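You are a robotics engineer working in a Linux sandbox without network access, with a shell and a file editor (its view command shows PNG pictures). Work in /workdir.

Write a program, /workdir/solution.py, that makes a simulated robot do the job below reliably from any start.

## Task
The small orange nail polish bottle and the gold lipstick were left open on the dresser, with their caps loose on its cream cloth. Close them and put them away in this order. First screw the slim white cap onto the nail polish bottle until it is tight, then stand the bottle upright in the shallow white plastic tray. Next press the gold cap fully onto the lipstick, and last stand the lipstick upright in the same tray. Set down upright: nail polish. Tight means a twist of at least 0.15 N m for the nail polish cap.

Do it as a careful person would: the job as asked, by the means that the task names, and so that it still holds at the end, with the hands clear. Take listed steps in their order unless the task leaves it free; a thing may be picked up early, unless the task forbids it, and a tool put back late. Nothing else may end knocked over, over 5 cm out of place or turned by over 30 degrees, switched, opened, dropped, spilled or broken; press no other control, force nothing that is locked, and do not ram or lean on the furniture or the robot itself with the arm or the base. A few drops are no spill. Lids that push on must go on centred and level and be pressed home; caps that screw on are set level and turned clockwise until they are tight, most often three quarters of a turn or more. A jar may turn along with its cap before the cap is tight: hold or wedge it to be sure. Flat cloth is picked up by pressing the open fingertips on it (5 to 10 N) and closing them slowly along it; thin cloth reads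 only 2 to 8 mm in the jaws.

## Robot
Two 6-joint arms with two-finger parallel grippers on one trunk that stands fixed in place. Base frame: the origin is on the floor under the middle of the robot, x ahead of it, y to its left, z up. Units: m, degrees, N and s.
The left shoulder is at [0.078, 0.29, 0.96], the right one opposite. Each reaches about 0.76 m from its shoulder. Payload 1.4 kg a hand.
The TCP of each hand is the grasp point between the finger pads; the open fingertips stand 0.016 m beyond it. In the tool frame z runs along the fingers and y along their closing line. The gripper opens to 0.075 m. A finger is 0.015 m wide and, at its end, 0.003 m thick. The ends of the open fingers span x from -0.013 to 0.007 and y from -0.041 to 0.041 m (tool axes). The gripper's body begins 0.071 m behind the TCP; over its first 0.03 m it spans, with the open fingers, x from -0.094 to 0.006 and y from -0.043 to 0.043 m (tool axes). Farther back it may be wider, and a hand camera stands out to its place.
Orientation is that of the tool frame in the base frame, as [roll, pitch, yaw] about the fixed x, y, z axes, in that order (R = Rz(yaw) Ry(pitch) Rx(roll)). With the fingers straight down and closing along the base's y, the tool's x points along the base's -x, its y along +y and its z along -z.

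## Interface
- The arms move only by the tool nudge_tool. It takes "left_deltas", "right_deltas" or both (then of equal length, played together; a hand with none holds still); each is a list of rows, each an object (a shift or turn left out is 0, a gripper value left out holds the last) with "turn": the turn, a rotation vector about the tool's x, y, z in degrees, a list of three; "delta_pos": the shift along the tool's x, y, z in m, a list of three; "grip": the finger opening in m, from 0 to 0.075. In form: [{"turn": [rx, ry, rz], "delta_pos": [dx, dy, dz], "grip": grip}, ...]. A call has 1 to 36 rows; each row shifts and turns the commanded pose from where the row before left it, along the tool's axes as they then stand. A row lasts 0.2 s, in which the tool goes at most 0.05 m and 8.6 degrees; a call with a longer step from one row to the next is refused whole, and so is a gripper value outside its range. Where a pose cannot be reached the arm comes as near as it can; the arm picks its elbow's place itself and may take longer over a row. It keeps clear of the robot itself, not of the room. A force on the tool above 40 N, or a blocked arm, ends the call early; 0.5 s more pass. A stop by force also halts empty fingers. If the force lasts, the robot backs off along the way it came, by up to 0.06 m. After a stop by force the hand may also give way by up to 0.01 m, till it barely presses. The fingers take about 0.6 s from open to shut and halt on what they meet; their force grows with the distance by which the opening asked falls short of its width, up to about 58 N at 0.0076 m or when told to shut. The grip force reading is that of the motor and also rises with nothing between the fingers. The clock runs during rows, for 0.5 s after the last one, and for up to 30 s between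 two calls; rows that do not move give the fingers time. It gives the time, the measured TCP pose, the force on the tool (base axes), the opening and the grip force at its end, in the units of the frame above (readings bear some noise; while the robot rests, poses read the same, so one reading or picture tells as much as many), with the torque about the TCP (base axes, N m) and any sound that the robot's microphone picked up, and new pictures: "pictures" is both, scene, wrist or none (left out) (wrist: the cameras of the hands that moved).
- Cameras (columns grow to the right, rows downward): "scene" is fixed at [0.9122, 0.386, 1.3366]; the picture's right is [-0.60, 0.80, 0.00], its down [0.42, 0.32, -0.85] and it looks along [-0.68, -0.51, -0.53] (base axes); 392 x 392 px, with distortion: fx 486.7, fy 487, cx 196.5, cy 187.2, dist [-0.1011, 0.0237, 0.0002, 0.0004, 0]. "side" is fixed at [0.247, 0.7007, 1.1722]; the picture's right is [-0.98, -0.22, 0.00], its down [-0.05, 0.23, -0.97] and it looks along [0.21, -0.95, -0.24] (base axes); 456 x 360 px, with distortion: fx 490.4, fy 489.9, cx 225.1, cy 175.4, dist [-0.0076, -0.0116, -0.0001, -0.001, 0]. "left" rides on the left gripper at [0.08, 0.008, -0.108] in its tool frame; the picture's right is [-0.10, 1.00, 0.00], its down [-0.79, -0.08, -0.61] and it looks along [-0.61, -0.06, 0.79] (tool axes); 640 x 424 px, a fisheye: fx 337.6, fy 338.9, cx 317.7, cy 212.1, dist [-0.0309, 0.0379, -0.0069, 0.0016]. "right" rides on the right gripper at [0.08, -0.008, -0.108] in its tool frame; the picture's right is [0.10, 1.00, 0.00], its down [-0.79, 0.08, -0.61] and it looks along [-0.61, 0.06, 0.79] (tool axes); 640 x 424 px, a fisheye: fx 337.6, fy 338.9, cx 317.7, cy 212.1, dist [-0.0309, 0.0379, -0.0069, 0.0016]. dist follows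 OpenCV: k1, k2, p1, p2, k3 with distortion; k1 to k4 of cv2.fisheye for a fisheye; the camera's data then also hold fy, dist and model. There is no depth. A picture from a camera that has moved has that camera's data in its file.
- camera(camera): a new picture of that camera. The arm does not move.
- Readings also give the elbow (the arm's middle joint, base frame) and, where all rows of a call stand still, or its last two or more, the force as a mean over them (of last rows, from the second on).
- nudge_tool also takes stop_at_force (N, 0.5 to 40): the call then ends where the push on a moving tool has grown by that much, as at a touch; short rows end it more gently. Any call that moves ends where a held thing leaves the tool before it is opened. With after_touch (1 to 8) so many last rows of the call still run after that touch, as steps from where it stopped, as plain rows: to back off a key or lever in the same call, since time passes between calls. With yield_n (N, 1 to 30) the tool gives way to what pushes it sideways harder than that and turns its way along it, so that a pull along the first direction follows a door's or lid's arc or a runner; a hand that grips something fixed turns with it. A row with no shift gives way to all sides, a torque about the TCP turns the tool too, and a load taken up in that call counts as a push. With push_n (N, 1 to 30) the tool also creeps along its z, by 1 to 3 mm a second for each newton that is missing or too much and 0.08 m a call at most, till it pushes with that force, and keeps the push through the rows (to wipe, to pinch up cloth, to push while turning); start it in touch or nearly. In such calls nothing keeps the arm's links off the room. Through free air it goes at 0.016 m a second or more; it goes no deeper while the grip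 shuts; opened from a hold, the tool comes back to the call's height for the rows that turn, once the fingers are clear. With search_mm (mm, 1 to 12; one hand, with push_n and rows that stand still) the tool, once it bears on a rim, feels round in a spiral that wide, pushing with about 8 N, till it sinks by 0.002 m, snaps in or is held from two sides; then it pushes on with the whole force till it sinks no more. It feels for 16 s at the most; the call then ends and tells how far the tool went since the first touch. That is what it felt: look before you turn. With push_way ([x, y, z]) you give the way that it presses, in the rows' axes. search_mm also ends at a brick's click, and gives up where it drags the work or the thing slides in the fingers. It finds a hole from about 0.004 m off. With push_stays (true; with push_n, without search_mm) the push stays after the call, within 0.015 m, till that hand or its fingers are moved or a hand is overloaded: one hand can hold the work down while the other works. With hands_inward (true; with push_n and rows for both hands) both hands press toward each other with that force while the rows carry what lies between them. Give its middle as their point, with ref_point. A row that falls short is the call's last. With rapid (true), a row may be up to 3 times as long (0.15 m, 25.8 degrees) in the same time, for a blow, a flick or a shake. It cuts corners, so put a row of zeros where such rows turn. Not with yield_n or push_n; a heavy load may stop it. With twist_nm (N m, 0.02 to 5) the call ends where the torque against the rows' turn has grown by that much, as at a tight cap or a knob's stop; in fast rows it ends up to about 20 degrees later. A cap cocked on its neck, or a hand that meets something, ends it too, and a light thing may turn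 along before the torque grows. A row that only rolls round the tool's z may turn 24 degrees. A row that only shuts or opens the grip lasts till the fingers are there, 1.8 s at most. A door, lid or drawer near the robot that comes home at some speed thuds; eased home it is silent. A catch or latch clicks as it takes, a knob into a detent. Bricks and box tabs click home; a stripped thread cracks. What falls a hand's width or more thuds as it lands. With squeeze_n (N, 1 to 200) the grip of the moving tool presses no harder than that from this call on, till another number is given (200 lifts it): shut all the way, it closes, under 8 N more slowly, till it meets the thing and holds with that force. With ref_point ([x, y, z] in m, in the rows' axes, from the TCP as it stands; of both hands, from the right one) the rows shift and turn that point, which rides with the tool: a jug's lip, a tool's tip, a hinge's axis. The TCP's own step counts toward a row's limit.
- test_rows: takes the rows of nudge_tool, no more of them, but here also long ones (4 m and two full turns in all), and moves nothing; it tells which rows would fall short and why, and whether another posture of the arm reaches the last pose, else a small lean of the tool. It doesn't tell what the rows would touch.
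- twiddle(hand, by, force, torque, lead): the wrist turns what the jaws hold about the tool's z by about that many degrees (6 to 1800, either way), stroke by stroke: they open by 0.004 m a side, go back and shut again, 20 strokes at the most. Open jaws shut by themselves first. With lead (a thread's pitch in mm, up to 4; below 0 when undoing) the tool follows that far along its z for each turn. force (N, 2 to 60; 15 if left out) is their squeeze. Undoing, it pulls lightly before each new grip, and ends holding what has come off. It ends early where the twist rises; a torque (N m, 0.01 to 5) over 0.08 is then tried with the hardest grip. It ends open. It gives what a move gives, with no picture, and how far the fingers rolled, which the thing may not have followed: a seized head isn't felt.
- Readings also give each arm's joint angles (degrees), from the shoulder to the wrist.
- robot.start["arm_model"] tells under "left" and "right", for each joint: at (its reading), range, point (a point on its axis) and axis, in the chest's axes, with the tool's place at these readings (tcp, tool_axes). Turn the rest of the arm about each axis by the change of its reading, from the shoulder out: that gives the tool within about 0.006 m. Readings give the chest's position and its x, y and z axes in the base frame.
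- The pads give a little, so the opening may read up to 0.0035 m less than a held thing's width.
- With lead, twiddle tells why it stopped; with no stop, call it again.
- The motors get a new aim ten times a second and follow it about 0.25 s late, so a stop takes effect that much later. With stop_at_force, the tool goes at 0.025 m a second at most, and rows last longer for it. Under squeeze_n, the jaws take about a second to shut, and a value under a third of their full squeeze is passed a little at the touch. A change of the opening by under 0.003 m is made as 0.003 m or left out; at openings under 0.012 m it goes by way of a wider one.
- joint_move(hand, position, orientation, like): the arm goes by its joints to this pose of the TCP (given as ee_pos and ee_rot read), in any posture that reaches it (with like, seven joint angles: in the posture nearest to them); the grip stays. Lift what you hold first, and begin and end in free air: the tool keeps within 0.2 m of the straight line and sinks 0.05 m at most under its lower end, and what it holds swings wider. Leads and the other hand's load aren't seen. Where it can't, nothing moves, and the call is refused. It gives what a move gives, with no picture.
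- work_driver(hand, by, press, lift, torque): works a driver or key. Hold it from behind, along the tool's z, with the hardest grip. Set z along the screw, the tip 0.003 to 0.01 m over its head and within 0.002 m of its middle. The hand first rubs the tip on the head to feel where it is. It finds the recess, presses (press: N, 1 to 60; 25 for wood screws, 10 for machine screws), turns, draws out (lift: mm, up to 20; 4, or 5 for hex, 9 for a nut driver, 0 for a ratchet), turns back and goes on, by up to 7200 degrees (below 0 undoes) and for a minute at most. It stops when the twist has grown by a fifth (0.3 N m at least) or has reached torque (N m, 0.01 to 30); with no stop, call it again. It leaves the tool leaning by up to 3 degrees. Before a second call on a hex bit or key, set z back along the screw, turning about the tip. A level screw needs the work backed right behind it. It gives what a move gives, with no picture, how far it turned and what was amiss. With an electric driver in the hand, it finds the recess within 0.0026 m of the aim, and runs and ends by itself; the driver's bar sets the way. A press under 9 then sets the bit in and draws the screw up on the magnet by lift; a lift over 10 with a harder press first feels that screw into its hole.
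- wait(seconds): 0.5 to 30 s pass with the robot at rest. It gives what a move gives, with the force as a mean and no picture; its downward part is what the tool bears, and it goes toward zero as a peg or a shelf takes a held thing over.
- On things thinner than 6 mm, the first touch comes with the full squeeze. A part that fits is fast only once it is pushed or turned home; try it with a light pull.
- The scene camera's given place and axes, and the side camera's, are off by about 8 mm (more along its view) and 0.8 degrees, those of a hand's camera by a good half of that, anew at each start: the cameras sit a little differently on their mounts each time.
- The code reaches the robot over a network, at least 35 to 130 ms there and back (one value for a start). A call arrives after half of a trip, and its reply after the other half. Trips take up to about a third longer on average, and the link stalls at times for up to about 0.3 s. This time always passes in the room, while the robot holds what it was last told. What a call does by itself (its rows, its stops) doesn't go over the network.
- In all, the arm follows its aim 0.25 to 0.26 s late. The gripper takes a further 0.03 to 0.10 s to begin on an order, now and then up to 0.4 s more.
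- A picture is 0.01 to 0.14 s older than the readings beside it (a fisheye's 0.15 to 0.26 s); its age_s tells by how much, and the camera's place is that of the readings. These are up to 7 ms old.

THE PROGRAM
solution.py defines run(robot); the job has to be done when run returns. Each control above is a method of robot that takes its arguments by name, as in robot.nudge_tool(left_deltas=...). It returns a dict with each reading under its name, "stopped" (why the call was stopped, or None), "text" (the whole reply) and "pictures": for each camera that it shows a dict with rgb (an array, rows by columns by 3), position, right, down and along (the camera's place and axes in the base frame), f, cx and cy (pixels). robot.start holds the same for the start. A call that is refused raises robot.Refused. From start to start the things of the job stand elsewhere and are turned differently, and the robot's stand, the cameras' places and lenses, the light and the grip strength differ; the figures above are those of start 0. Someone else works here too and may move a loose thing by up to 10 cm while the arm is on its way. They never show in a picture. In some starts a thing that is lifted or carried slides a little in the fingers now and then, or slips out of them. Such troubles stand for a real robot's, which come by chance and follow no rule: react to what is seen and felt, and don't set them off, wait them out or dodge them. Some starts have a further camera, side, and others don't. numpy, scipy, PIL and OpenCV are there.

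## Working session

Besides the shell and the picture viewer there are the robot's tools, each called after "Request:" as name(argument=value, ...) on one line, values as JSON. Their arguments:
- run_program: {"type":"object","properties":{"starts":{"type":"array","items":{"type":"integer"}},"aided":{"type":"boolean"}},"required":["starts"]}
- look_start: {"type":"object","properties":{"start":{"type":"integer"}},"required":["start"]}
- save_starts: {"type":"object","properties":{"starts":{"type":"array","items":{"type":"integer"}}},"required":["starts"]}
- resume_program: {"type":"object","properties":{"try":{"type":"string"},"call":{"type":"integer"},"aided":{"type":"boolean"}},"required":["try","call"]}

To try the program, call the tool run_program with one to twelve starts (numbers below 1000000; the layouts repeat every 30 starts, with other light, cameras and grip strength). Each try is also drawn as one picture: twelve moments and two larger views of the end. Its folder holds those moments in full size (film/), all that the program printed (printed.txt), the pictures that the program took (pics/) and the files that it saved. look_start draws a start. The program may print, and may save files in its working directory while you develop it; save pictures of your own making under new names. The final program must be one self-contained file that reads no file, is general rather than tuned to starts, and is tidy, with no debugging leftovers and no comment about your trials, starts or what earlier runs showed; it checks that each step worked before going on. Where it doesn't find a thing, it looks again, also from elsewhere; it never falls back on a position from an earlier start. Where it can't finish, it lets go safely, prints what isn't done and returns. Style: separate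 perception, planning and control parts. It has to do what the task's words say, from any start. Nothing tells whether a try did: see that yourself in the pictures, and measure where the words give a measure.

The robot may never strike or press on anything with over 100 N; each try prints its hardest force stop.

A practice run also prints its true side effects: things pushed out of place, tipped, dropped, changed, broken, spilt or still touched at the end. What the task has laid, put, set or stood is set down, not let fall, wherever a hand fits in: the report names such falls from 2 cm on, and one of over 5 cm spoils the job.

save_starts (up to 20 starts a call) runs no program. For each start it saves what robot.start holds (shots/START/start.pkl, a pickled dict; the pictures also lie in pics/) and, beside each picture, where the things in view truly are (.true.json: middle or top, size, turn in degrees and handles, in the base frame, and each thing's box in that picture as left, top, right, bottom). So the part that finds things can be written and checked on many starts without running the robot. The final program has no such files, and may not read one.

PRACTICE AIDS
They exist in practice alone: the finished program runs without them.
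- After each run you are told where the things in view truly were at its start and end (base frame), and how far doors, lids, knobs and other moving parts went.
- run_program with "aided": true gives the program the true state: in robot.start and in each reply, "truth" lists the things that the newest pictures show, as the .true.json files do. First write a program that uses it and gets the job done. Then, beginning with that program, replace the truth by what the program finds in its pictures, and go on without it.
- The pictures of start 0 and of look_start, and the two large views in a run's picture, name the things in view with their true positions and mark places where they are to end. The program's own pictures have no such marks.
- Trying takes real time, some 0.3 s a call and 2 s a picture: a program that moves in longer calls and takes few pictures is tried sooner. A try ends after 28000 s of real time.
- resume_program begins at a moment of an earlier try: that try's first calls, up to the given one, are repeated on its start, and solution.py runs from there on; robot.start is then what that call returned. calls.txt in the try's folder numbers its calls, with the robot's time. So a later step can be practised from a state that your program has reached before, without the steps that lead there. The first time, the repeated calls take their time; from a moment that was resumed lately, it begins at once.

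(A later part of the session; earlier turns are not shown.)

```bash
cd /workdir && cat src/5_control.py dev.py ecommon.py build.py
```

```text
# =============================================================================
# Control: moving soft, sticky joints to true poses
# =============================================================================

class Friction:
    """Learns how far each joint trails its command: a sag, plus a slack against the way it goes."""

    def __init__(self):
        self.lag = np.c_[np.zeros(6), [0.2, 0.8, 0.5, 0.35, 0.3, 0.2]] * DEG
        self.doubt = np.tile(np.diag([0.2, 0.12]) ** 2, (6, 1, 1)) * DEG ** 2

    def lead(self, way):
        return self.lag[:, 0] + self.lag[:, 1] * way

    def learn(self, way, shortfall, travel):
        self.doubt[:, 0, 0] += (0.04 * DEG) ** 2 + (0.01 * travel) ** 2
        self.doubt[:, 1, 1] += (0.02 * DEG) ** 2
        noise = np.array([0.06, 0.12, 0.2, 0.2, 0.08, 0.06]) * DEG
        for j in np.flatnonzero(way):
            row = np.array([1, way[j]])
            gain = self.doubt[j] @ row / (row @ self.doubt[j] @ row + noise[j] ** 2)
            self.lag[j] += gain * np.clip(shortfall[j], -3 * noise[j], 3 * noise[j])
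            self.doubt[j] -= np.outer(gain, row @ self.doubt[j])


class Hand:
    """One arm. Its joints stick, so the command leads each one by what its friction takes."""

    OPEN = 0.075

    def __init__(self, robot, tracker, side):
        self.robot, self.tracker, self.side, self.arm = robot, tracker, side, tracker.arms[side]
        self.aim, self.friction = read_pose(robot.start, side), Friction()
        self.reply, self.first_look = robot.start, True

    @property
    def pose(self):
        return self.tracker[self.side]

    @property
    def joints(self):
        return self.tracker.joints[self.side]

    @property
    def opening(self):
        return self.tracker.openings[self.side]

    def call(self, control, **arguments):
        self.reply = getattr(self.robot, control)(**arguments)
        self.tracker.read(self.reply)
        return self.reply

    def send(self, aims, grip=None, **options):
        """Command the tool along these poses (as the robot reads them), one row each."""
        rows = []
        for aim in aims:
            for step in line(self.aim, aim, 45 * MM, 8 * DEG):
                change = inverse(self.aim) @ step
                shift, turn = np.round(change[:3, 3], 4), np.round(rotation_vector(change[:3, :3]) / DEG, 1)
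                rows.append({"delta_pos": shift.tolist(), "turn": turn.tolist()})
                self.aim = self.aim @ offset(np.r_[shift, turn * DEG])
        if grip is not None:
            rows[0]["grip"] = float(grip)
        for first in range(0, len(rows), 36):
            if self.call("nudge_tool", **{self.side + "_deltas": rows[first:first + 36]}, **options)["stopped"]:
                self.aim = read_pose(self.reply, self.side)
                break
        return self.reply["stopped"]

    def follow(self, path, learn=True, **options):
        """Take the joints along a list of readings."""
        path, way, aims = np.array([self.joints] + list(path)), np.zeros(6), []
        for k in range(len(path) - 1):
            ahead = path[min(k + 3, len(path) - 1)] - path[k]
            way = np.where(np.abs(ahead) > 0.03 * DEG, np.sign(ahead), way)
            aims += [q + self.friction.lead(way) for q in path[k + (k > 0):k + 2]]
        stopped = self.send([self.arm.forward(q) for q in aims + aims[-1:]], **options)
        if learn and not stopped:
            self.friction.learn(way, path[-1] - self.joints, np.abs(path[-1] - path[0]).max())
        return stopped

    def joint_path(self, poses):
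        path = [self.joints]
        for goal in poses:
            q, miss = self.tracker.joints_for(self.side, goal, path[-1])
            if miss > 1 * MM:
                raise Trouble(f"the {self.side} hand cannot reach {np.round(goal[:3, 3], 3)}")
            path.append(q)
        return path[1:]

    def slide(self, goal, step=10 * MM, **options):
        """Move the tool straight to a true pose."""
        return self.follow(self.joint_path(line(self.pose, goal, step, step / (4 * MM) * DEG)), **options)

    def settle(self, goal, step=10 * MM, within=0.7 * MM, tries=3):
        """Move straight to a true pose and work off what is left."""
        for _ in range(tries):
            self.slide(goal, step)
            left = difference(self.pose, goal)
            if np.linalg.norm(left[:3]) < within and np.linalg.norm(left[3:]) < within / (1 * MM) * DEG:
                break

    def sink(self, goal, fall, lift_first=True):
        """Go down evenly by fall, ending at goal. The same stroke repeats within some tenths of a millimetre."""
        heights = np.linspace(fall, 0, int(fall / MM) + 1)
        path = self.joint_path([shifted(goal, UP * h) for h in heights])
        run = (path[-1] - path[0]) / fall
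        way = np.where(np.abs(run) > 0.02 * DEG / MM, np.sign(run), 0)
        aims = [path[0] + self.friction.lead(-way)] * (2 * lift_first)
        aims += [q + self.friction.lead(way) for q in path + path[-1:]]
        return self.send([self.arm.forward(q) for q in aims])

    def swing(self, q, speed=5 * DEG):
        """Move the joints evenly to a posture, starting and ending gently."""
        count = int(np.abs(q - self.joints).max() / speed * 1.3) + 2
        shares = 0.5 - 0.5 * np.cos(np.pi * np.arange(1, count + 1) / count)
        return self.follow(self.joints + shares[:, None] * (q - self.joints))

    def grip(self, opening, squeeze=200):
        self.send([self.aim], grip=opening, squeeze_n=squeeze)
        return self.opening

    def look(self):
        """Take a picture with this hand's camera."""
        view = self.tracker.view(self.side, self.robot.camera(camera=self.side)["pictures"][self.side])
        self.tracker.tints.setdefault(self.side, view.tint)
        self.tracker.fit_fingers(self.side, view, self.first_look)
        self.first_look = False
        return view



# ---------------------------------------------------------------- dev harness
import pickle, os, time, traceback, copy
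np.set_printoptions(precision=2, suppress=True, linewidth=200)
TN = {BOTTLE: 'nail polish', WHITE_CAP: 'nail polish cap', LIPSTICK: 'lipstick', GOLD_CAP: 'lipstick cap'}
class Logged:
    def __init__(s, robot):
        s.r = robot; s.start = robot.start; s.Refused = robot.Refused; s.log = []; s.truth = {}; s.n = 0; s.note(None, {}, robot.start)
    def note(s, name, kw, o):
        for t in o.get('truth') or []: s.truth[t['name'] + ('_top' if 'top' in t else '')] = dict(t, n=s.n)
        e = dict(o); e['pictures'] = {k: {a: b for a, b in p.items() if a != 'rgb'} for k, p in (o.get('pictures') or {}).items()}
        s.log.append((s.n, name, kw, e))
    def __getattr__(s, name):
        if name.startswith('__') or name == 'r': raise AttributeError(name)
        f = getattr(s.r, name)
        def g(**kw):
            s.n += 1; o = f(**kw); s.note(name, kw, o); return o
        return g
    def __getstate__(s): return {k: v for k, v in s.__dict__.items() if k not in ('r', 'Refused', 'start')}
    def __setstate__(s, d): s.__dict__.update(d)
    def save(s): pickle.dump(s.log, open('log.pkl', 'wb'))
    def T(s, n): return np.array(s.truth[TN.get(n, n)]['centre'])
def _flat(o, depth=0):
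    if type(o).__name__ in ('Tracker', 'Hand', 'Arm', 'Logged', 'Job', 'Eyes', 'Planner', 'Tray'): return o
class _P(pickle.Pickler):
    def persistent_id(s, o):
        if isinstance(o, type) and globals().get(o.__name__) is o and o.__module__ == __name__: return o.__name__
class _U(pickle.Unpickler):
    def persistent_load(s, n): return globals()[n]
def checkpoint(R, obj, tag):
    _P(open(f'ck_{tag}.pkl', 'wb'), 2).dump((R, obj)); print(f'== checkpoint {tag} call {R.n}')
def restore(robot, path):
    R, obj = _U(open(path, 'rb')).load(); R.r = robot; R.Refused = robot.Refused; R.start = robot.start; return R, obj
def tell(h, tag='', goal=None):
    o = h.reply; s = h.side
    e = '' if goal is None else 'err %s %s' % (difference(goal, h.pose)[:3] * 1e3, difference(goal, h.pose)[3:] / DEG)
    print(f"[{h.robot.n}] {s[0]} {tag} t{o['t']} p{np.round(h.pose[:3,3]*1e3,1)} {e} F{o[s+'_ft_force']} T{o[s+'_torque']} w{o[s+'_width']} g{o[s+'_grip_force']} {o['stopped'] or ''}")
def things(R, T, m=None):
    P = T.poses(); out = []
    for n in T.things:
        t = R.truth.get(TN[n]); c = place(P[n], UP * SOLIDS[n].height / 2)
        if m is not None and n not in m: continue
        out.append('%s %s%s tilt %.1f' % (n.split()[-1][:3] + n[0], '' if m is None else ('(-)' if m[n] is None else '(%.2f)' % m[n]), np.round(c * 1e3, 1), np.degrees(np.arccos(min(1, P[n][2, 2])))) + ('' if t is None or t['n'] != R.n else ' d%s/%s' % (np.round((c - t['centre']) * 1e3, 1), t['tilt'])))
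    print(f'   [{R.n}]', '; '.join(out))

def frame(R):
    t=R.truth['pod tray']; w,g=R.T(WHITE_CAP),R.T(GOLD_CAP); n=unit((w-g)*[1,1,0]); 
    return w,n,np.cross(n,UP)
def goto(h,goal):
    q,miss=h.tracker.joints_for(h.side,goal,h.joints)
    assert miss<2e-3,(miss,goal)
    h.swing(q); tell(h,'goto',goal)
def see(R,h,names=None):
    T=h.tracker; v=h.look(); m=T.fit_things(h.side,v,names or list(T.things)); things(R,T,m); return m
def radial(h,p): return azimuth_of(p-h.arm.base)
def setup(robot):
    R=Logged(robot); T=Tracker(R.start,{h:Arm(R.start,h) for h in(LEFT,RIGHT)})
    L,Rt=Hand(R,T,LEFT),Hand(R,T,RIGHT)
    import json,glob
    for f in glob.glob('/workdir/shots/%d/pics/*.true.json'%(int(os.getcwd().split('start')[-1]))):
        for t in json.load(open(f))['things']: R.truth.setdefault(t['name']+('_top' if 'top' in t else ''),dict(t,n=-1))
    w,n,x=frame(R); az=azimuth_of(-n)
    D=lambda a,b,z: np.r_[(w+(a-0.34)*x+(b-0.175)*n)[:2],z]
    goto(L,pose(D(0.25,0.3,0.98),hand_axes(az+15*DEG,30*DEG)))
    v=L.look()
    for nm in (BOTTLE,LIPSTICK,GOLD_CAP,WHITE_CAP):
        c=R.T(nm); g=np.stack(np.meshgrid(np.arange(-45,46,3),np.arange(-45,46,3),[0]),-1).reshape(-1,3)*MM
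        f=search(v,nm,np.r_[c[:2],T.table_height+SOLIDS[nm].height/2]+g,[UP]); print(nm,[round(a,2) for a,b in f])
        T.put(nm,TABLE,f[0][1],T.STANDING); T.fit_things(LEFT,v,[nm])
    things(R,T)
    goto(L,pose(D(0.29,0.3,0.90),hand_axes(az+15*DEG,50*DEG))); see(R,L)
    goto(L,pose(D(0.2,0.27,0.92),hand_axes(az+30*DEG,35*DEG))); see(R,L)
    goto(L,pose(D(0.33,0.27,0.92),hand_axes(az+15*DEG,40*DEG))); see(R,L)
    goto(Rt,pose(D(0.06,0.17,0.97),hand_axes(az+80*DEG,40*DEG))); see(R,Rt)
    goto(Rt,pose(D(0.07,0.17,0.92),hand_axes(az+85*DEG,50*DEG))); see(R,Rt)
    return R,T,L,Rt,(w,n,x,az)
def pick(R,T,h,name,height,az,pitch,squeeze,opening=0.04):
    G=lambda back: pose(place(T[name],UP*height),hand_axes(az,pitch))@pose((0,0,-back))
    h.grip(opening)
    h.settle(shifted(G(0.03),UP*0.03),20*MM,2*MM); tell(h,'pre'); see(R,h)
    h.settle(G(0.025),10*MM); tell(h,'pre2',G(0.025)); see(R,h)
    h.settle(G(0),5*MM); tell(h,'at',G(0)); see(R,h)
    h.settle(G(0),5*MM); tell(h,'at',G(0)); see(R,h)
    h.grip(0,squeeze); tell(h,'closed')
    T.put(name,h.side,T[name],spread(1.5,1.5,1,2,2,0.1)); see(R,h,[name])

def run(robot):
    try: experiment(robot)
    except Exception: traceback.print_exc(file=__import__('sys').stdout)
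    R.save()
def over(T,L,cap,base,z,az2):
    b=T[base]; c=T[cap]; hand=L.pose
    hand=turned(hand,turn_between(c[:3,2],b[:3,2]),c[:3,3]); hand=turned(hand,UP*(az2-azimuth_of(hand[:3,2])),c[:3,3])
    return shifted(hand,place(b,UP*z)-c[:3,3])
def set_on(R,T,L,Rt,cap,base,H,depth,az2):
    two=[base,cap]; A=rotation(UP*az2); trim=np.zeros(3)
    def rel(): return T[cap][:3,3]-place(T[base],UP*H)
    def look():
        return [None if x is None else round(float(x),2) for h in(L,Rt) for x in T.fit_things(h.side,h.look(),two).values()]
    for k,d in enumerate((0,0,-0.7,0.7,0,-1.3,1.3,0,-0.7,0.7)):
        want=A@[d*MM,0,0.0025]
        for i in range(6):
            g=shifted(over(T,L,cap,base,H,az2),want+trim); L.sink(g,0.012); m=look()
            miss=rel()-want; trim-=miss*(0.9 if k+i==0 else 0.6); print('  rehearse',A.T@miss*1e3,m)
            if np.linalg.norm(miss[:2])<0.45*MM and abs(miss[2])<1.5*MM: break
        fall=rel()[2]+depth; L.sink(shifted(g,-UP*fall),fall,False); r1=A.T@rel()*1e3
        T.loosen(base,spread(1,1,0.1,1,1,0)); m=look(); print(f'[{R.n}] try',k,d,'after',r1,'seen',A.T@rel()*1e3,m,R.truth[TN[base]]['tilt'],R.truth[TN[cap]]['centre'],R.truth[TN[cap]]['tilt'])
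        if rel()[2]<-0.002: return True
        T.seat(base,TABLE,0,spread(.5,.5,0,0,0,0))
import sys,glob
src=''.join(open(f).read() for f in sorted(glob.glob('src/[0-9]_*.py')))
for extra in sys.argv[1:]: src+=open(extra).read()
open('solution.py','w').write(src.rstrip()+'\n')
compile(src,'solution.py','exec')
print(len(src.splitlines()),'lines')
```

```bash
cd /workdir && for f in e3.py e5.py e7.py e8.py e9.py e10.py a9.py a10.py lg.py sh.py; do echo "#### $f"; cat $f; done
```

```text
#### e3.py
def experiment(robot):
    global R
    R,(T,L,Rt,fr)=restore(robot,'/workdir/runs/009_start0/ck_over.pkl'); two=[BOTTLE,WHITE_CAP]
    az2=radial(L,T[BOTTLE][:3,3]); H=SOLIDS[BOTTLE].height
    b=T[BOTTLE][:3,3]; ar=fr[3]+88*DEG
    Rt.settle(pose(b-heading(ar)*0.09+UP*0.08,hand_axes(ar,48*DEG)),within=3*MM); see(R,Rt,two)
    assert set_on(R,T,L,Rt,WHITE_CAP,BOTTLE,H,0.0045,az2)
    L.grip(0.06); tell(L,'open'); T.seat(BOTTLE,TABLE,0,spread(1,1,0,0,0,0)); T.put(WHITE_CAP,BOTTLE,T[BOTTLE]@pose((0,0,0.0394)),spread(.1,.1,1,.3,.3,.1)); see(R,L,two)
    L.slide(shifted(L.pose,-heading(az2)*0.045)); see(R,L); see(R,Rt)
    checkpoint(R,(T,L,Rt,fr),'capped')
    Rt.slide(shifted(Rt.pose,-heading(ar)*0.03+UP*0.03))
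    az3=fr[3]-20*DEG
    G=lambda back,up=0: pose(place(T[BOTTLE],UP*(0.014+up))-heading(az3)*back,hand_axes(az3,85*DEG))
    L.slide(G(0.05,0.03),15*MM); tell(L,'level',G(0.05,0.03)); see(R,Rt)
    L.settle(G(0.035,0.002),within=1.5*MM); tell(L,'level',G(0.035))
    L.settle(G(0),within=1.2*MM); tell(L,'level',G(0))
    L.grip(0,40); tell(L,'closed'); T.pinch(BOTTLE,LEFT); see(R,Rt,two)
    checkpoint(R,(T,L,Rt,fr),'held')
    L.slide(shifted(L.pose,UP*0.055)); tell(L,'up')
    P=np.array([0.37,-0.11,0.865]); ra=radial(Rt,P)
    goto(Rt,pose(P+[-0.04,-0.04,0.13],hand_axes(ra,20*DEG)))
    L.settle(pose(P,hand_axes(-62*DEG,85*DEG)),12*MM,1.5*MM); tell(L,'air'); see(R,Rt,two)
    def C(up):
        c=T[BOTTLE]; ax=rotation(turn_between(UP,c[:3,2]))@hand_axes(ra,0)
        return pose(place(T[WHITE_CAP],UP*(0.029+up)),ax)
    Rt.grip(0.04)
    Rt.settle(C(0.028),within=1.5*MM); tell(Rt,'above',C(0.028)); see(R,Rt,two); see(R,L,two)
    Rt.settle(C(0.0),5*MM,within=0.8*MM); tell(Rt,'at',C(0)); see(R,Rt,two); see(R,L,two)
    Rt.settle(C(0.0),5*MM,within=0.8*MM); tell(Rt,'at',C(0)); see(R,Rt,two); see(R,L,two)
    checkpoint(R,(T,L,Rt,fr),'ready')
    for i in range(4):
        o=Rt.call('twiddle',hand=RIGHT,by=180,force=20,torque=0.22,lead=1.5); print([l for l in o['text'].split('\n') if not l.startswith(('left','right','chest'))]); tell(Rt,'twiddled'); see(R,Rt,two); print([(R.truth[k]['centre'],R.truth[k]['yaw'],R.truth[k]['tilt']) for k in('nail polish','nail polish cap')])
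#### e5.py
def experiment(robot):
    global R
    R,(T,L,Rt,fr)=restore(robot,'/workdir/runs/012_start0/ck_capped.pkl'); two=[BOTTLE,WHITE_CAP]; ar=fr[3]+88*DEG
    Rt.slide(shifted(Rt.pose,-heading(ar)*0.03+UP*0.03))
    az3=fr[3]-20*DEG
    G=lambda back,up=0: pose(place(T[BOTTLE],UP*(0.014+up))-heading(az3)*(back+0.007),hand_axes(az3,85*DEG))
    L.slide(G(0.05,0.03),15*MM); see(R,Rt)
    L.settle(G(0.035,0.002),within=1.5*MM)
    L.settle(G(0),within=1.2*MM); tell(L,'level',G(0))
    L.grip(0,50); tell(L,'closed'); T.pinch(BOTTLE,LEFT); see(R,Rt,two)
    L.slide(shifted(L.pose,UP*0.055)); tell(L,'up')
    P=np.array([0.37,-0.11,0.865]); ra=radial(Rt,P)
    goto(Rt,pose(P+[-0.04,-0.04,0.13],hand_axes(ra,20*DEG)))
    L.settle(pose(P,hand_axes(-62*DEG,85*DEG)),12*MM,1.5*MM); tell(L,'air'); see(R,Rt,two)
    def C(up,roll=0):
        c=T[BOTTLE]; ax=rotation(turn_between(UP,c[:3,2]))@hand_axes(ra-roll*DEG,0)
        return pose(place(T[WHITE_CAP],UP*(0.029+up)),ax)
    Rt.grip(0.027)
    Rt.settle(C(0.028),within=1.5*MM); tell(Rt,'above',C(0.028)); see(R,Rt,two)
    Rt.settle(C(0.0),5*MM,within=1*MM); tell(Rt,'at',C(0)); see(R,Rt,two)
    checkpoint(R,(T,L,Rt,fr),'ready')
    def tr(tag):
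        R.camera(camera=RIGHT); b,c=R.truth['nail polish'],R.truth['nail polish cap']; o=Rt.reply
        print(f"[{R.n}] {tag} rel yaw {(b['yaw']-c['yaw'])%360} b {b['yaw']} tilt {b['tilt']} dz {c['centre'][2]-b['centre'][2]:.3f} RT {o['right_torque']} RF {o['right_ft_force']} LT {o['left_torque']} w {o['right_width']} g {o['right_grip_force']} lag {difference(read_pose(o,RIGHT),Rt.aim)[5]/DEG:.1f}",[l for l in o['text'].split('\n') if not l.startswith(('left','right','chest','t:'))])
    for i in range(6):
        Rt.settle(C(0),5*MM,within=1*MM); Rt.grip(0,25); tr('closed')
        start=Rt.pose
        for k in range(1,4):
            Rt.follow(Rt.joint_path([start@offset([0,0,0,0,0,a*DEG]) for a in np.linspace(30*k-24,30*k,5)]),learn=False); tr(f'turn {30*k}')
        Rt.grip(0.027); 
        Rt.follow(Rt.joint_path([C(0,a) for a in np.linspace(84,0,15)])); tell(Rt,'back',C(0)); T.loosen(WHITE_CAP,spread(0,0,1,0,0,0)); T.loosen(BOTTLE,spread(1,1,1,2,2,0)); see(R,Rt,two)
        checkpoint(R,(T,L,Rt,fr),f's{i}')
#### e7.py
KJ=np.array([80,80,80,10,10,10.])
def extra(o): return [l for l in o['text'].split('\n') if not l.startswith(('left','right','chest','t:','stops'))]
def press(R,T,L,Rt,forces):
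    g=L.pose; trim=np.zeros(6); f0=0
    for f in forces:
        g[2,3]=L.pose[2,3]; q=T.joints_for(LEFT,g,L.joints)[0]
        trim+=0.5*(q-L.joints)
        give=L.arm.jacobian(q).T@np.r_[-UP,0,0,0]/KJ
        L.send([L.arm.forward(q+trim+give*x) for x in list(np.linspace(f0,f,5)[1:])+[f]]); f0=f
        tell(L,f'press {f}',g); print('     ',extra(L.reply),trim/DEG)
        if L.reply['stopped']: break
def experiment(robot):
    global R
    R,T,L,Rt,fr=setup(robot); two=[LIPSTICK,GOLD_CAP]
    az=radial(L,T[GOLD_CAP][:3,3])
    pick(R,T,L,GOLD_CAP,0.033,az,55*DEG,50)
    L.slide(shifted(L.pose,UP*0.085)); see(R,L)
    az2=radial(L,T[LIPSTICK][:3,3]); b=T[LIPSTICK][:3,3]; ar=fr[3]+65*DEG
    Rt.settle(pose(b-heading(ar)*0.09+UP*0.11,hand_axes(ar,50*DEG)),within=3*MM); see(R,Rt)
    L.settle(over(T,L,GOLD_CAP,LIPSTICK,0.08,az2)); see(R,L,two); see(R,Rt,two)
    checkpoint(R,(T,L,Rt,fr),'over')
    A=rotation(UP*az2); trim=np.zeros(3); H=0.0658
    def rel(): return T[GOLD_CAP][:3,3]-T[LIPSTICK][:3,3]
    def look():
        return [None if x is None else round(float(x),2) for h in(L,Rt) for x in T.fit_things(h.side,h.look(),two).values()]
    want=UP*(H+0.003)
    for i in range(6):
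        g=shifted(over(T,L,GOLD_CAP,LIPSTICK,0,az2),want+trim); L.sink(g,0.012); m=look()
        miss=rel()-want; trim-=miss*(0.9 if i==0 else 0.6); print('  rehearse',A.T@miss*1e3,m)
        if np.linalg.norm(miss[:2])<0.6*MM: break
    for k in range(9):
        g=shifted(g,-UP*0.005); L.sink(g,0.005,False); r=A.T@rel()*1e3; tell(L,'down'); m=look(); print('  ',r,A.T@rel()*1e3,m,[(R.truth[TN[n]]['centre'],R.truth[TN[n]]['tilt']) for n in two],extra(L.reply))
        if L.pose[2,3]-g[2,3]+trim[2]>0.003: break
    checkpoint(R,(T,L,Rt,fr),'on')
    if rel()[2]<0.04:
        press(R,T,L,Rt,np.arange(3,31,3)); look(); print(A.T@rel()*1e3,[(R.truth[TN[n]]['centre'],R.truth[TN[n]]['tilt']) for n in two])
#### e8.py
KJ=np.array([80,80,80,10,10,10.])
def extra(o): return [l for l in o['text'].split('\n') if not l.startswith(('left','right','chest','t:','stops'))]
def press(R,T,L,Rt,forces):
    g=L.pose; trim=np.zeros(6); f0=0
    for f in forces:
        g[2,3]=L.pose[2,3]; q=T.joints_for(LEFT,g,L.joints)[0]
        trim+=0.5*(q-L.joints)
        give=L.arm.jacobian(q).T@np.r_[-UP,0,0,0]/KJ
        L.send([L.arm.forward(q+trim+give*x) for x in list(np.linspace(f0,f,5)[1:])+[f]]); f0=f
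        tell(L,f'press {f}',g); print('     ',extra(L.reply),trim/DEG)
        if L.reply['stopped']: break
def experiment(robot):
    global R
    R,(T,L,Rt,fr)=restore(robot,'/workdir/runs/015_start0/ck_over.pkl'); two=[LIPSTICK,GOLD_CAP]
    az2=radial(L,T[LIPSTICK][:3,3]); b=T[LIPSTICK][:3,3]; ar=fr[3]+65*DEG
    Rt.settle(pose(b-heading(ar)*0.135+UP*0.10,hand_axes(ar,50*DEG)),within=3*MM); see(R,Rt)
    A=rotation(UP*az2); trim=np.zeros(3); H=0.0658
    def rel(): return T[GOLD_CAP][:3,3]-T[LIPSTICK][:3,3]
    def look():
        return [None if x is None else round(float(x),2) for h in(L,Rt) for x in T.fit_things(h.side,h.look(),two).values()]
    L.friction.lag[0,0]=0
    tr=lambda:[(R.truth[TN[n]]['centre'],R.truth[TN[n]]['tilt']) for n in two]
    want=UP*(H+0.003)
    for i in range(6):
        g=shifted(over(T,L,GOLD_CAP,LIPSTICK,0,az2),want+trim); L.sink(g,0.008)
        miss=rel()-want; trim-=miss*0.6; print('  rehearse',A.T@miss*1e3)
        if np.linalg.norm(miss[:2])<0.8*MM: break
    look(); H=0.0495
    L.sink(shifted(g,-UP*0.012),0.012,False)
    for k,d in enumerate((0,0,-0.6,0.6,0,-1.1,1.1,0,-0.6,0.6)):
        want=A@[d*MM,0,H+0.0025]
        for i in range(6):
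            g=shifted(over(T,L,GOLD_CAP,LIPSTICK,0,az2),want+trim); L.sink(g,0.006)
            miss=rel()-want; trim-=miss*0.5; print('  rehearse',A.T@miss*1e3)
            if np.linalg.norm(miss[:2])<0.45*MM and abs(miss[2])<1.5*MM: break
        fall=rel()[2]-H+0.004; L.sink(shifted(g,-UP*fall),fall,False); r1=A.T@rel()*1e3
        T.loosen(LIPSTICK,spread(1,1,0.1,1,1,0)); m=look(); print(f'[{R.n}] try',k,d,'after',r1,'seen',A.T@rel()*1e3,m,tr())
        if rel()[2]<H-0.002: break
        T.seat(LIPSTICK,TABLE,0,spread(.5,.5,0,0,0,0))
    g=shifted(g,-UP*fall)
    for k in range(6):
        g=shifted(g,-UP*0.005); L.sink(g,0.005,False); r=A.T@rel()*1e3; tell(L,'down'); m=look(); print('  ',r,A.T@rel()*1e3,m,tr(),extra(L.reply))
        if L.pose[2,3]-g[2,3]+trim[2]>0.003: break
    checkpoint(R,(T,L,Rt,fr),'on')
    if rel()[2]<0.04:
        press(R,T,L,Rt,np.arange(3,31,3)); look(); print(A.T@rel()*1e3,[(R.truth[TN[n]]['centre'],R.truth[TN[n]]['tilt']) for n in two])
#### e9.py
KJ=np.array([80,80,80,10,10,10.])
def extra(o): return [l for l in o['text'].split('\n') if not l.startswith(('left','right','chest','t:','stops'))]
def experiment(robot):
    global R
    R,(T,L,Rt,fr)=restore(robot,'/workdir/runs/018_start0/ck_on.pkl'); two=[LIPSTICK,GOLD_CAP]
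    tr=lambda:[(R.truth[TN[n]]['centre'],R.truth[TN[n]]['tilt']) for n in two]
    g=shifted(L.pose,np.r_[(T[LIPSTICK][:3,3]-T[GOLD_CAP][:3,3])[:2],0]); q=T.joints_for(LEFT,g,L.joints)[0]
    give=L.arm.jacobian(q).T@np.r_[-UP,0,0,0]/KJ*[1,1.1,1.1,1,1,1]; f0=0
    for f in (3,6,9,12,14,16,18,20,22,24,26,28,30,32,16,0):
        L.send([L.arm.forward(q+give*x) for x in list(np.linspace(f0,f,2+abs(f-f0))[1:])+[f]]); f0=f
        tell(L,f'press {f}',g); e=extra(L.reply); R.camera(camera=RIGHT); print('     ',e,tr(),(L.joints-q)[1:4]/DEG)
        if L.reply['stopped']: break
#### e10.py
def experiment(robot):
    global R
    R=Logged(robot); T=Tracker(R.start,{h:Arm(R.start,h) for h in(LEFT,RIGHT)})
    L,Rt=Hand(R,T,LEFT),Hand(R,T,RIGHT)
    def go(h,r,a,z,az,p):
        g=pose(h.arm.base*[1,1,0]+heading(a*DEG)*r+UP*z,hand_axes(az*DEG,p*DEG))
        h.swing(T.joints_for(h.side,g,h.joints)[0]); R.camera(camera=h.side)
    go(L,0.47,-25,0.99,-30,30)
    go(L,0.47,-12,0.95,-25,35)
    go(L,0.48,-30,0.95,-20,35)
    go(L,0.47,-38,0.97,-50,25)
    go(L,0.52,-5,0.94,-45,40)
    go(Rt,0.36,33,0.98,40,20)
#### a9.py
from lg import *
import time
for s in (2,6,12,16,21,23,25,37,44,58):
    L=pickle.load(open(f'data/look{s}.pkl','rb')); st=L[0][3]
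    T=Tracker(st,{h:Arm(st,h) for h in(LEFT,RIGHT)}); done=set()
    TR={t['name']:t for l in L for t in l[3].get('truth',[]) if 'centre' in t}; tr={k:np.array(t['centre']) for k,t in TR.items()}; out=[]; o2=[]; o3=[]; V=[]; S=[]; o4=[]
    nrm=heading(TR['lace runner']['yaw']*DEG)
    known=lambda:[(k,T[k]) for k in T.things]
    for n,name,kw,o in L[1:]:
        if name!='camera': T.read(o); last=o; continue
        (h,p),=o['pictures'].items(); v=T.view(h,p); T.tints.setdefault(h,v.tint); T.fit_fingers(h,v,h not in done); done.add(h)
        if T.things: m=T.fit_things(h,v,list(T.things)); o4.append(' '.join('%.2f'%(x or 0) for x in m.values()))
        V.append(v); S.append((h,last,v)); new=0
        for nm in (BOTTLE,LIPSTICK,GOLD_CAP,WHITE_CAP):
            if nm not in T.things and (nm!=WHITE_CAP or len(V)>2):
                w,sc=search(V[-3:] if nm==WHITE_CAP else [v],nm,T.table_height+SOLIDS[nm].height/2,[UP],known())
                out.append('%s %.2f %.0f'%(nm[:3],sc,-1 if w is None else np.linalg.norm(w[:2,3]-tr[TN[nm]][:2])*1e3))
                if sc>0.7: T.put(nm,TABLE,w,T.STANDING); new=1
        if new or len(V)==2: T.refit(S)
        D=np.array([T[k][:2,3]-tr[TN[k]][:2] for k in T.things]); d=D.mean(0)
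        if len(V)>2:
            t,sc=find_tray(V[-3:],T.table_height); o2.append('%.2f %.0fmm %.0f'%(sc,np.linalg.norm(t[:2,3]-d-tr['pod tray'][:2])*1e3,(azimuth_of(t[:3,0])/DEG-TR['pod tray']['yaw']+90)%180-90))
            t,sc=find_hem(V[-3:],np.mean([T[k][:3,3] for k in T.things],0)); o3.append('%.2f %.0fmm %.0f'%(sc,(t[:2,3]-d-tr['nail polish cap'][:2])@nrm[:2]*1e3,azimuth_of(t[:3,0])/DEG-TR['lace runner']['yaw']))
    print(s,' '.join(out),'table %.3f'%T.table_height,(D*1e3).round().astype(int).tolist()); print('    tray',' | '.join(o2),'    hem',' | '.join(o3)); print('    ',' | '.join(o4))
#### a10.py
from lg import *
from mont import mont
ims=[]
for s in (2,6,12,16,21,23,25,37,44,58):
    L=pickle.load(open(f'data/look{s}.pkl','rb')); st=L[0][3]
    T=Tracker(st,{h:Arm(st,h) for h in(LEFT,RIGHT)}); done=set()
    TR={t['name']:t for l in L for t in l[3].get('truth',[]) if 'centre' in t}; tr={k:np.array(t['centre']) for k,t in TR.items()}
    for n,name,kw,o in L[1:]:
        if name!='camera': T.read(o); continue
        (h,p),=o['pictures'].items(); v=T.view(h,p); T.tints.setdefault(h,v.tint); T.fit_fingers(h,v,h not in done); done.add(h)
        m=T.fit_things(h,v,list(T.things))
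        for nm in (GOLD_CAP,LIPSTICK,BOTTLE):
            if nm not in T.things:
                if s==12 and nm==GOLD_CAP: w,sc=search([v],nm,T.table_height+SOLIDS[nm].height/2,[UP],lambda P:P[...,0]>0); print(w[:3,3],tr['lipstick'],v.project(w[:3,3]))
                w,sc=search([v],nm,T.table_height+SOLIDS[nm].height/2,[UP],lambda P:np.linalg.norm(P[...,:2]-tr[TN[nm]][:2],axis=-1)<0.05)
                if sc>0.6: T.put(nm,TABLE,w,T.STANDING); T.fit_things(h,v,[nm])
        if s==21 or n==10: print(s,n,np.array([x or 0 for x in m.values()]),'%.3f'%T.table_height,'J',T.state[T.blocks[h,'joints']]/DEG,'mount',(T.state[T.blocks[h,'mount']]/spread(1,1,1,1,1,1)).round(1),'play',(T.state[T.blocks[h,'play']]/spread(1,1,1,1,1,1)).round(1))
        if s==21 and n in(2,4) or s==12 and n==2: ims.append(overlay(T,h,v,crop=(320,200),scale=1,size=440))
mont(ims,3,'pics/a.png')
#### lg.py
import pickle,glob,sys,cv2,os
exec(''.join(open(f).read() for f in sorted(glob.glob('/workdir/src/[0-9]_*.py'))))
np.set_printoptions(precision=2,suppress=True,linewidth=220)
TN={BOTTLE:'nail polish',WHITE_CAP:'nail polish cap',LIPSTICK:'lipstick',GOLD_CAP:'lipstick cap'}
def load(run,pics=True):
    run=sorted(glob.glob(f'/workdir/runs/{run}*'),key=len)[0]
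    L=pickle.load(open(run+'/log.pkl','rb'))
    if pics:
        import json
        files=sorted(glob.glob(run+'/pics/*.png'))
        meta={f:json.load(open(f[:-4]+'.json')) for f in files}
        used=set()
        for n,name,kw,o in L:
            for c,p in o['pictures'].items():
                for f in files:
                    if f not in used and f.endswith(c+'.png') and np.allclose(meta[f]['position'],p['position'],atol=1e-5):
                        used.add(f); p['file']=f; p['rgb']=cv2.imread(f)[...,::-1].copy(); break
    return L
def joint_log(L,side):
    st=L[0][3]; arm=Arm(st,side); aim=read_pose(st,side); out=[]
    rq=lambda o: arm.solve(read_pose(o,side),np.array(o[side+'_joint angles'])[Arm.JOINTS]*DEG)[0]
    q=rq(st); qa=q
    for n,name,kw,o in L[1:]:
        if name=='nudge_tool' and side+'_deltas' in kw:
            qs=[qa]
            for r in kw[side+'_deltas']:
                aim=aim@offset(np.r_[r.get('delta_pos',[0,0,0]),np.array(r.get('turn',[0,0,0]))*DEG]); qs.append(arm.solve(aim,qs[-1])[0])
            q2=rq(o); F=np.r_[o[side+'_ft_force'],o[side+'_torque']]
            out.append(dict(n=n,q0=q,q=q2,aims=np.array(qs),tau=arm.jacobian(q2).T@F,F=F,t=o['t'],p=read_pose(o,side),aim=aim)); q=q2; qa=qs[-1]
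    return out
def overlay(T,side,view,names=None,crop=None,scale=3,size=110,fingers=True):
    P=T.aim(side,view); im=np.clip(view.rgb,0,255).astype(np.uint8)
    names=names or list(T.things)
    c=np.mean([view.project(place(P[n],UP*SOLIDS[n].height/2)) for n in names],0) if crop is None else np.array(crop)
    x0,y0=(c-size/2).astype(int)
    M=np.array([[scale,0,-x0*scale],[0,scale,-y0*scale]],float)
    im=cv2.warpAffine(im,M,(size*scale,size*scale),flags=cv2.INTER_CUBIC)
    O=[(T.outline(view,n,P)[0],(0,255,0)) for n in T.things]
    if fingers: O.append((finger_outline(view,P[side],T.openings[side]),(0,255,255)))
    for o,col in O:
        for p in o.pixels: cv2.circle(im,tuple(np.round((p-[x0,y0])*scale).astype(int).tolist()),0,col,-1)
    return np.ascontiguousarray(im[::-1,::-1])
#### sh.py
# usage: sh.py run cols scale crop calls...
from lg import *
from mont import mont
L=load(sys.argv[1]); cols=int(sys.argv[2]); sc=float(sys.argv[3]); crop=sys.argv[4]; ims=[]
by={l[0]:l for l in L}
for n in sys.argv[5:]:
    for c,p in by[int(n)][3]['pictures'].items():
        im=p['rgb']
        if c in('left','right'):
            im=im[::-1,::-1]
            if crop!='-': x0,y0,x1,y1=map(int,crop.split(',')); im=im[y0:y1,x0:x1]
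        im=cv2.resize(np.ascontiguousarray(im),None,fx=sc,fy=sc,interpolation=cv2.INTER_CUBIC if sc>=1 else cv2.INTER_AREA)
        cv2.putText(im,f'{n} {c}',(3,14),0,0.5,(255,255,0),1); ims.append(im)
mont(ims,cols,'pics/a.png')
```

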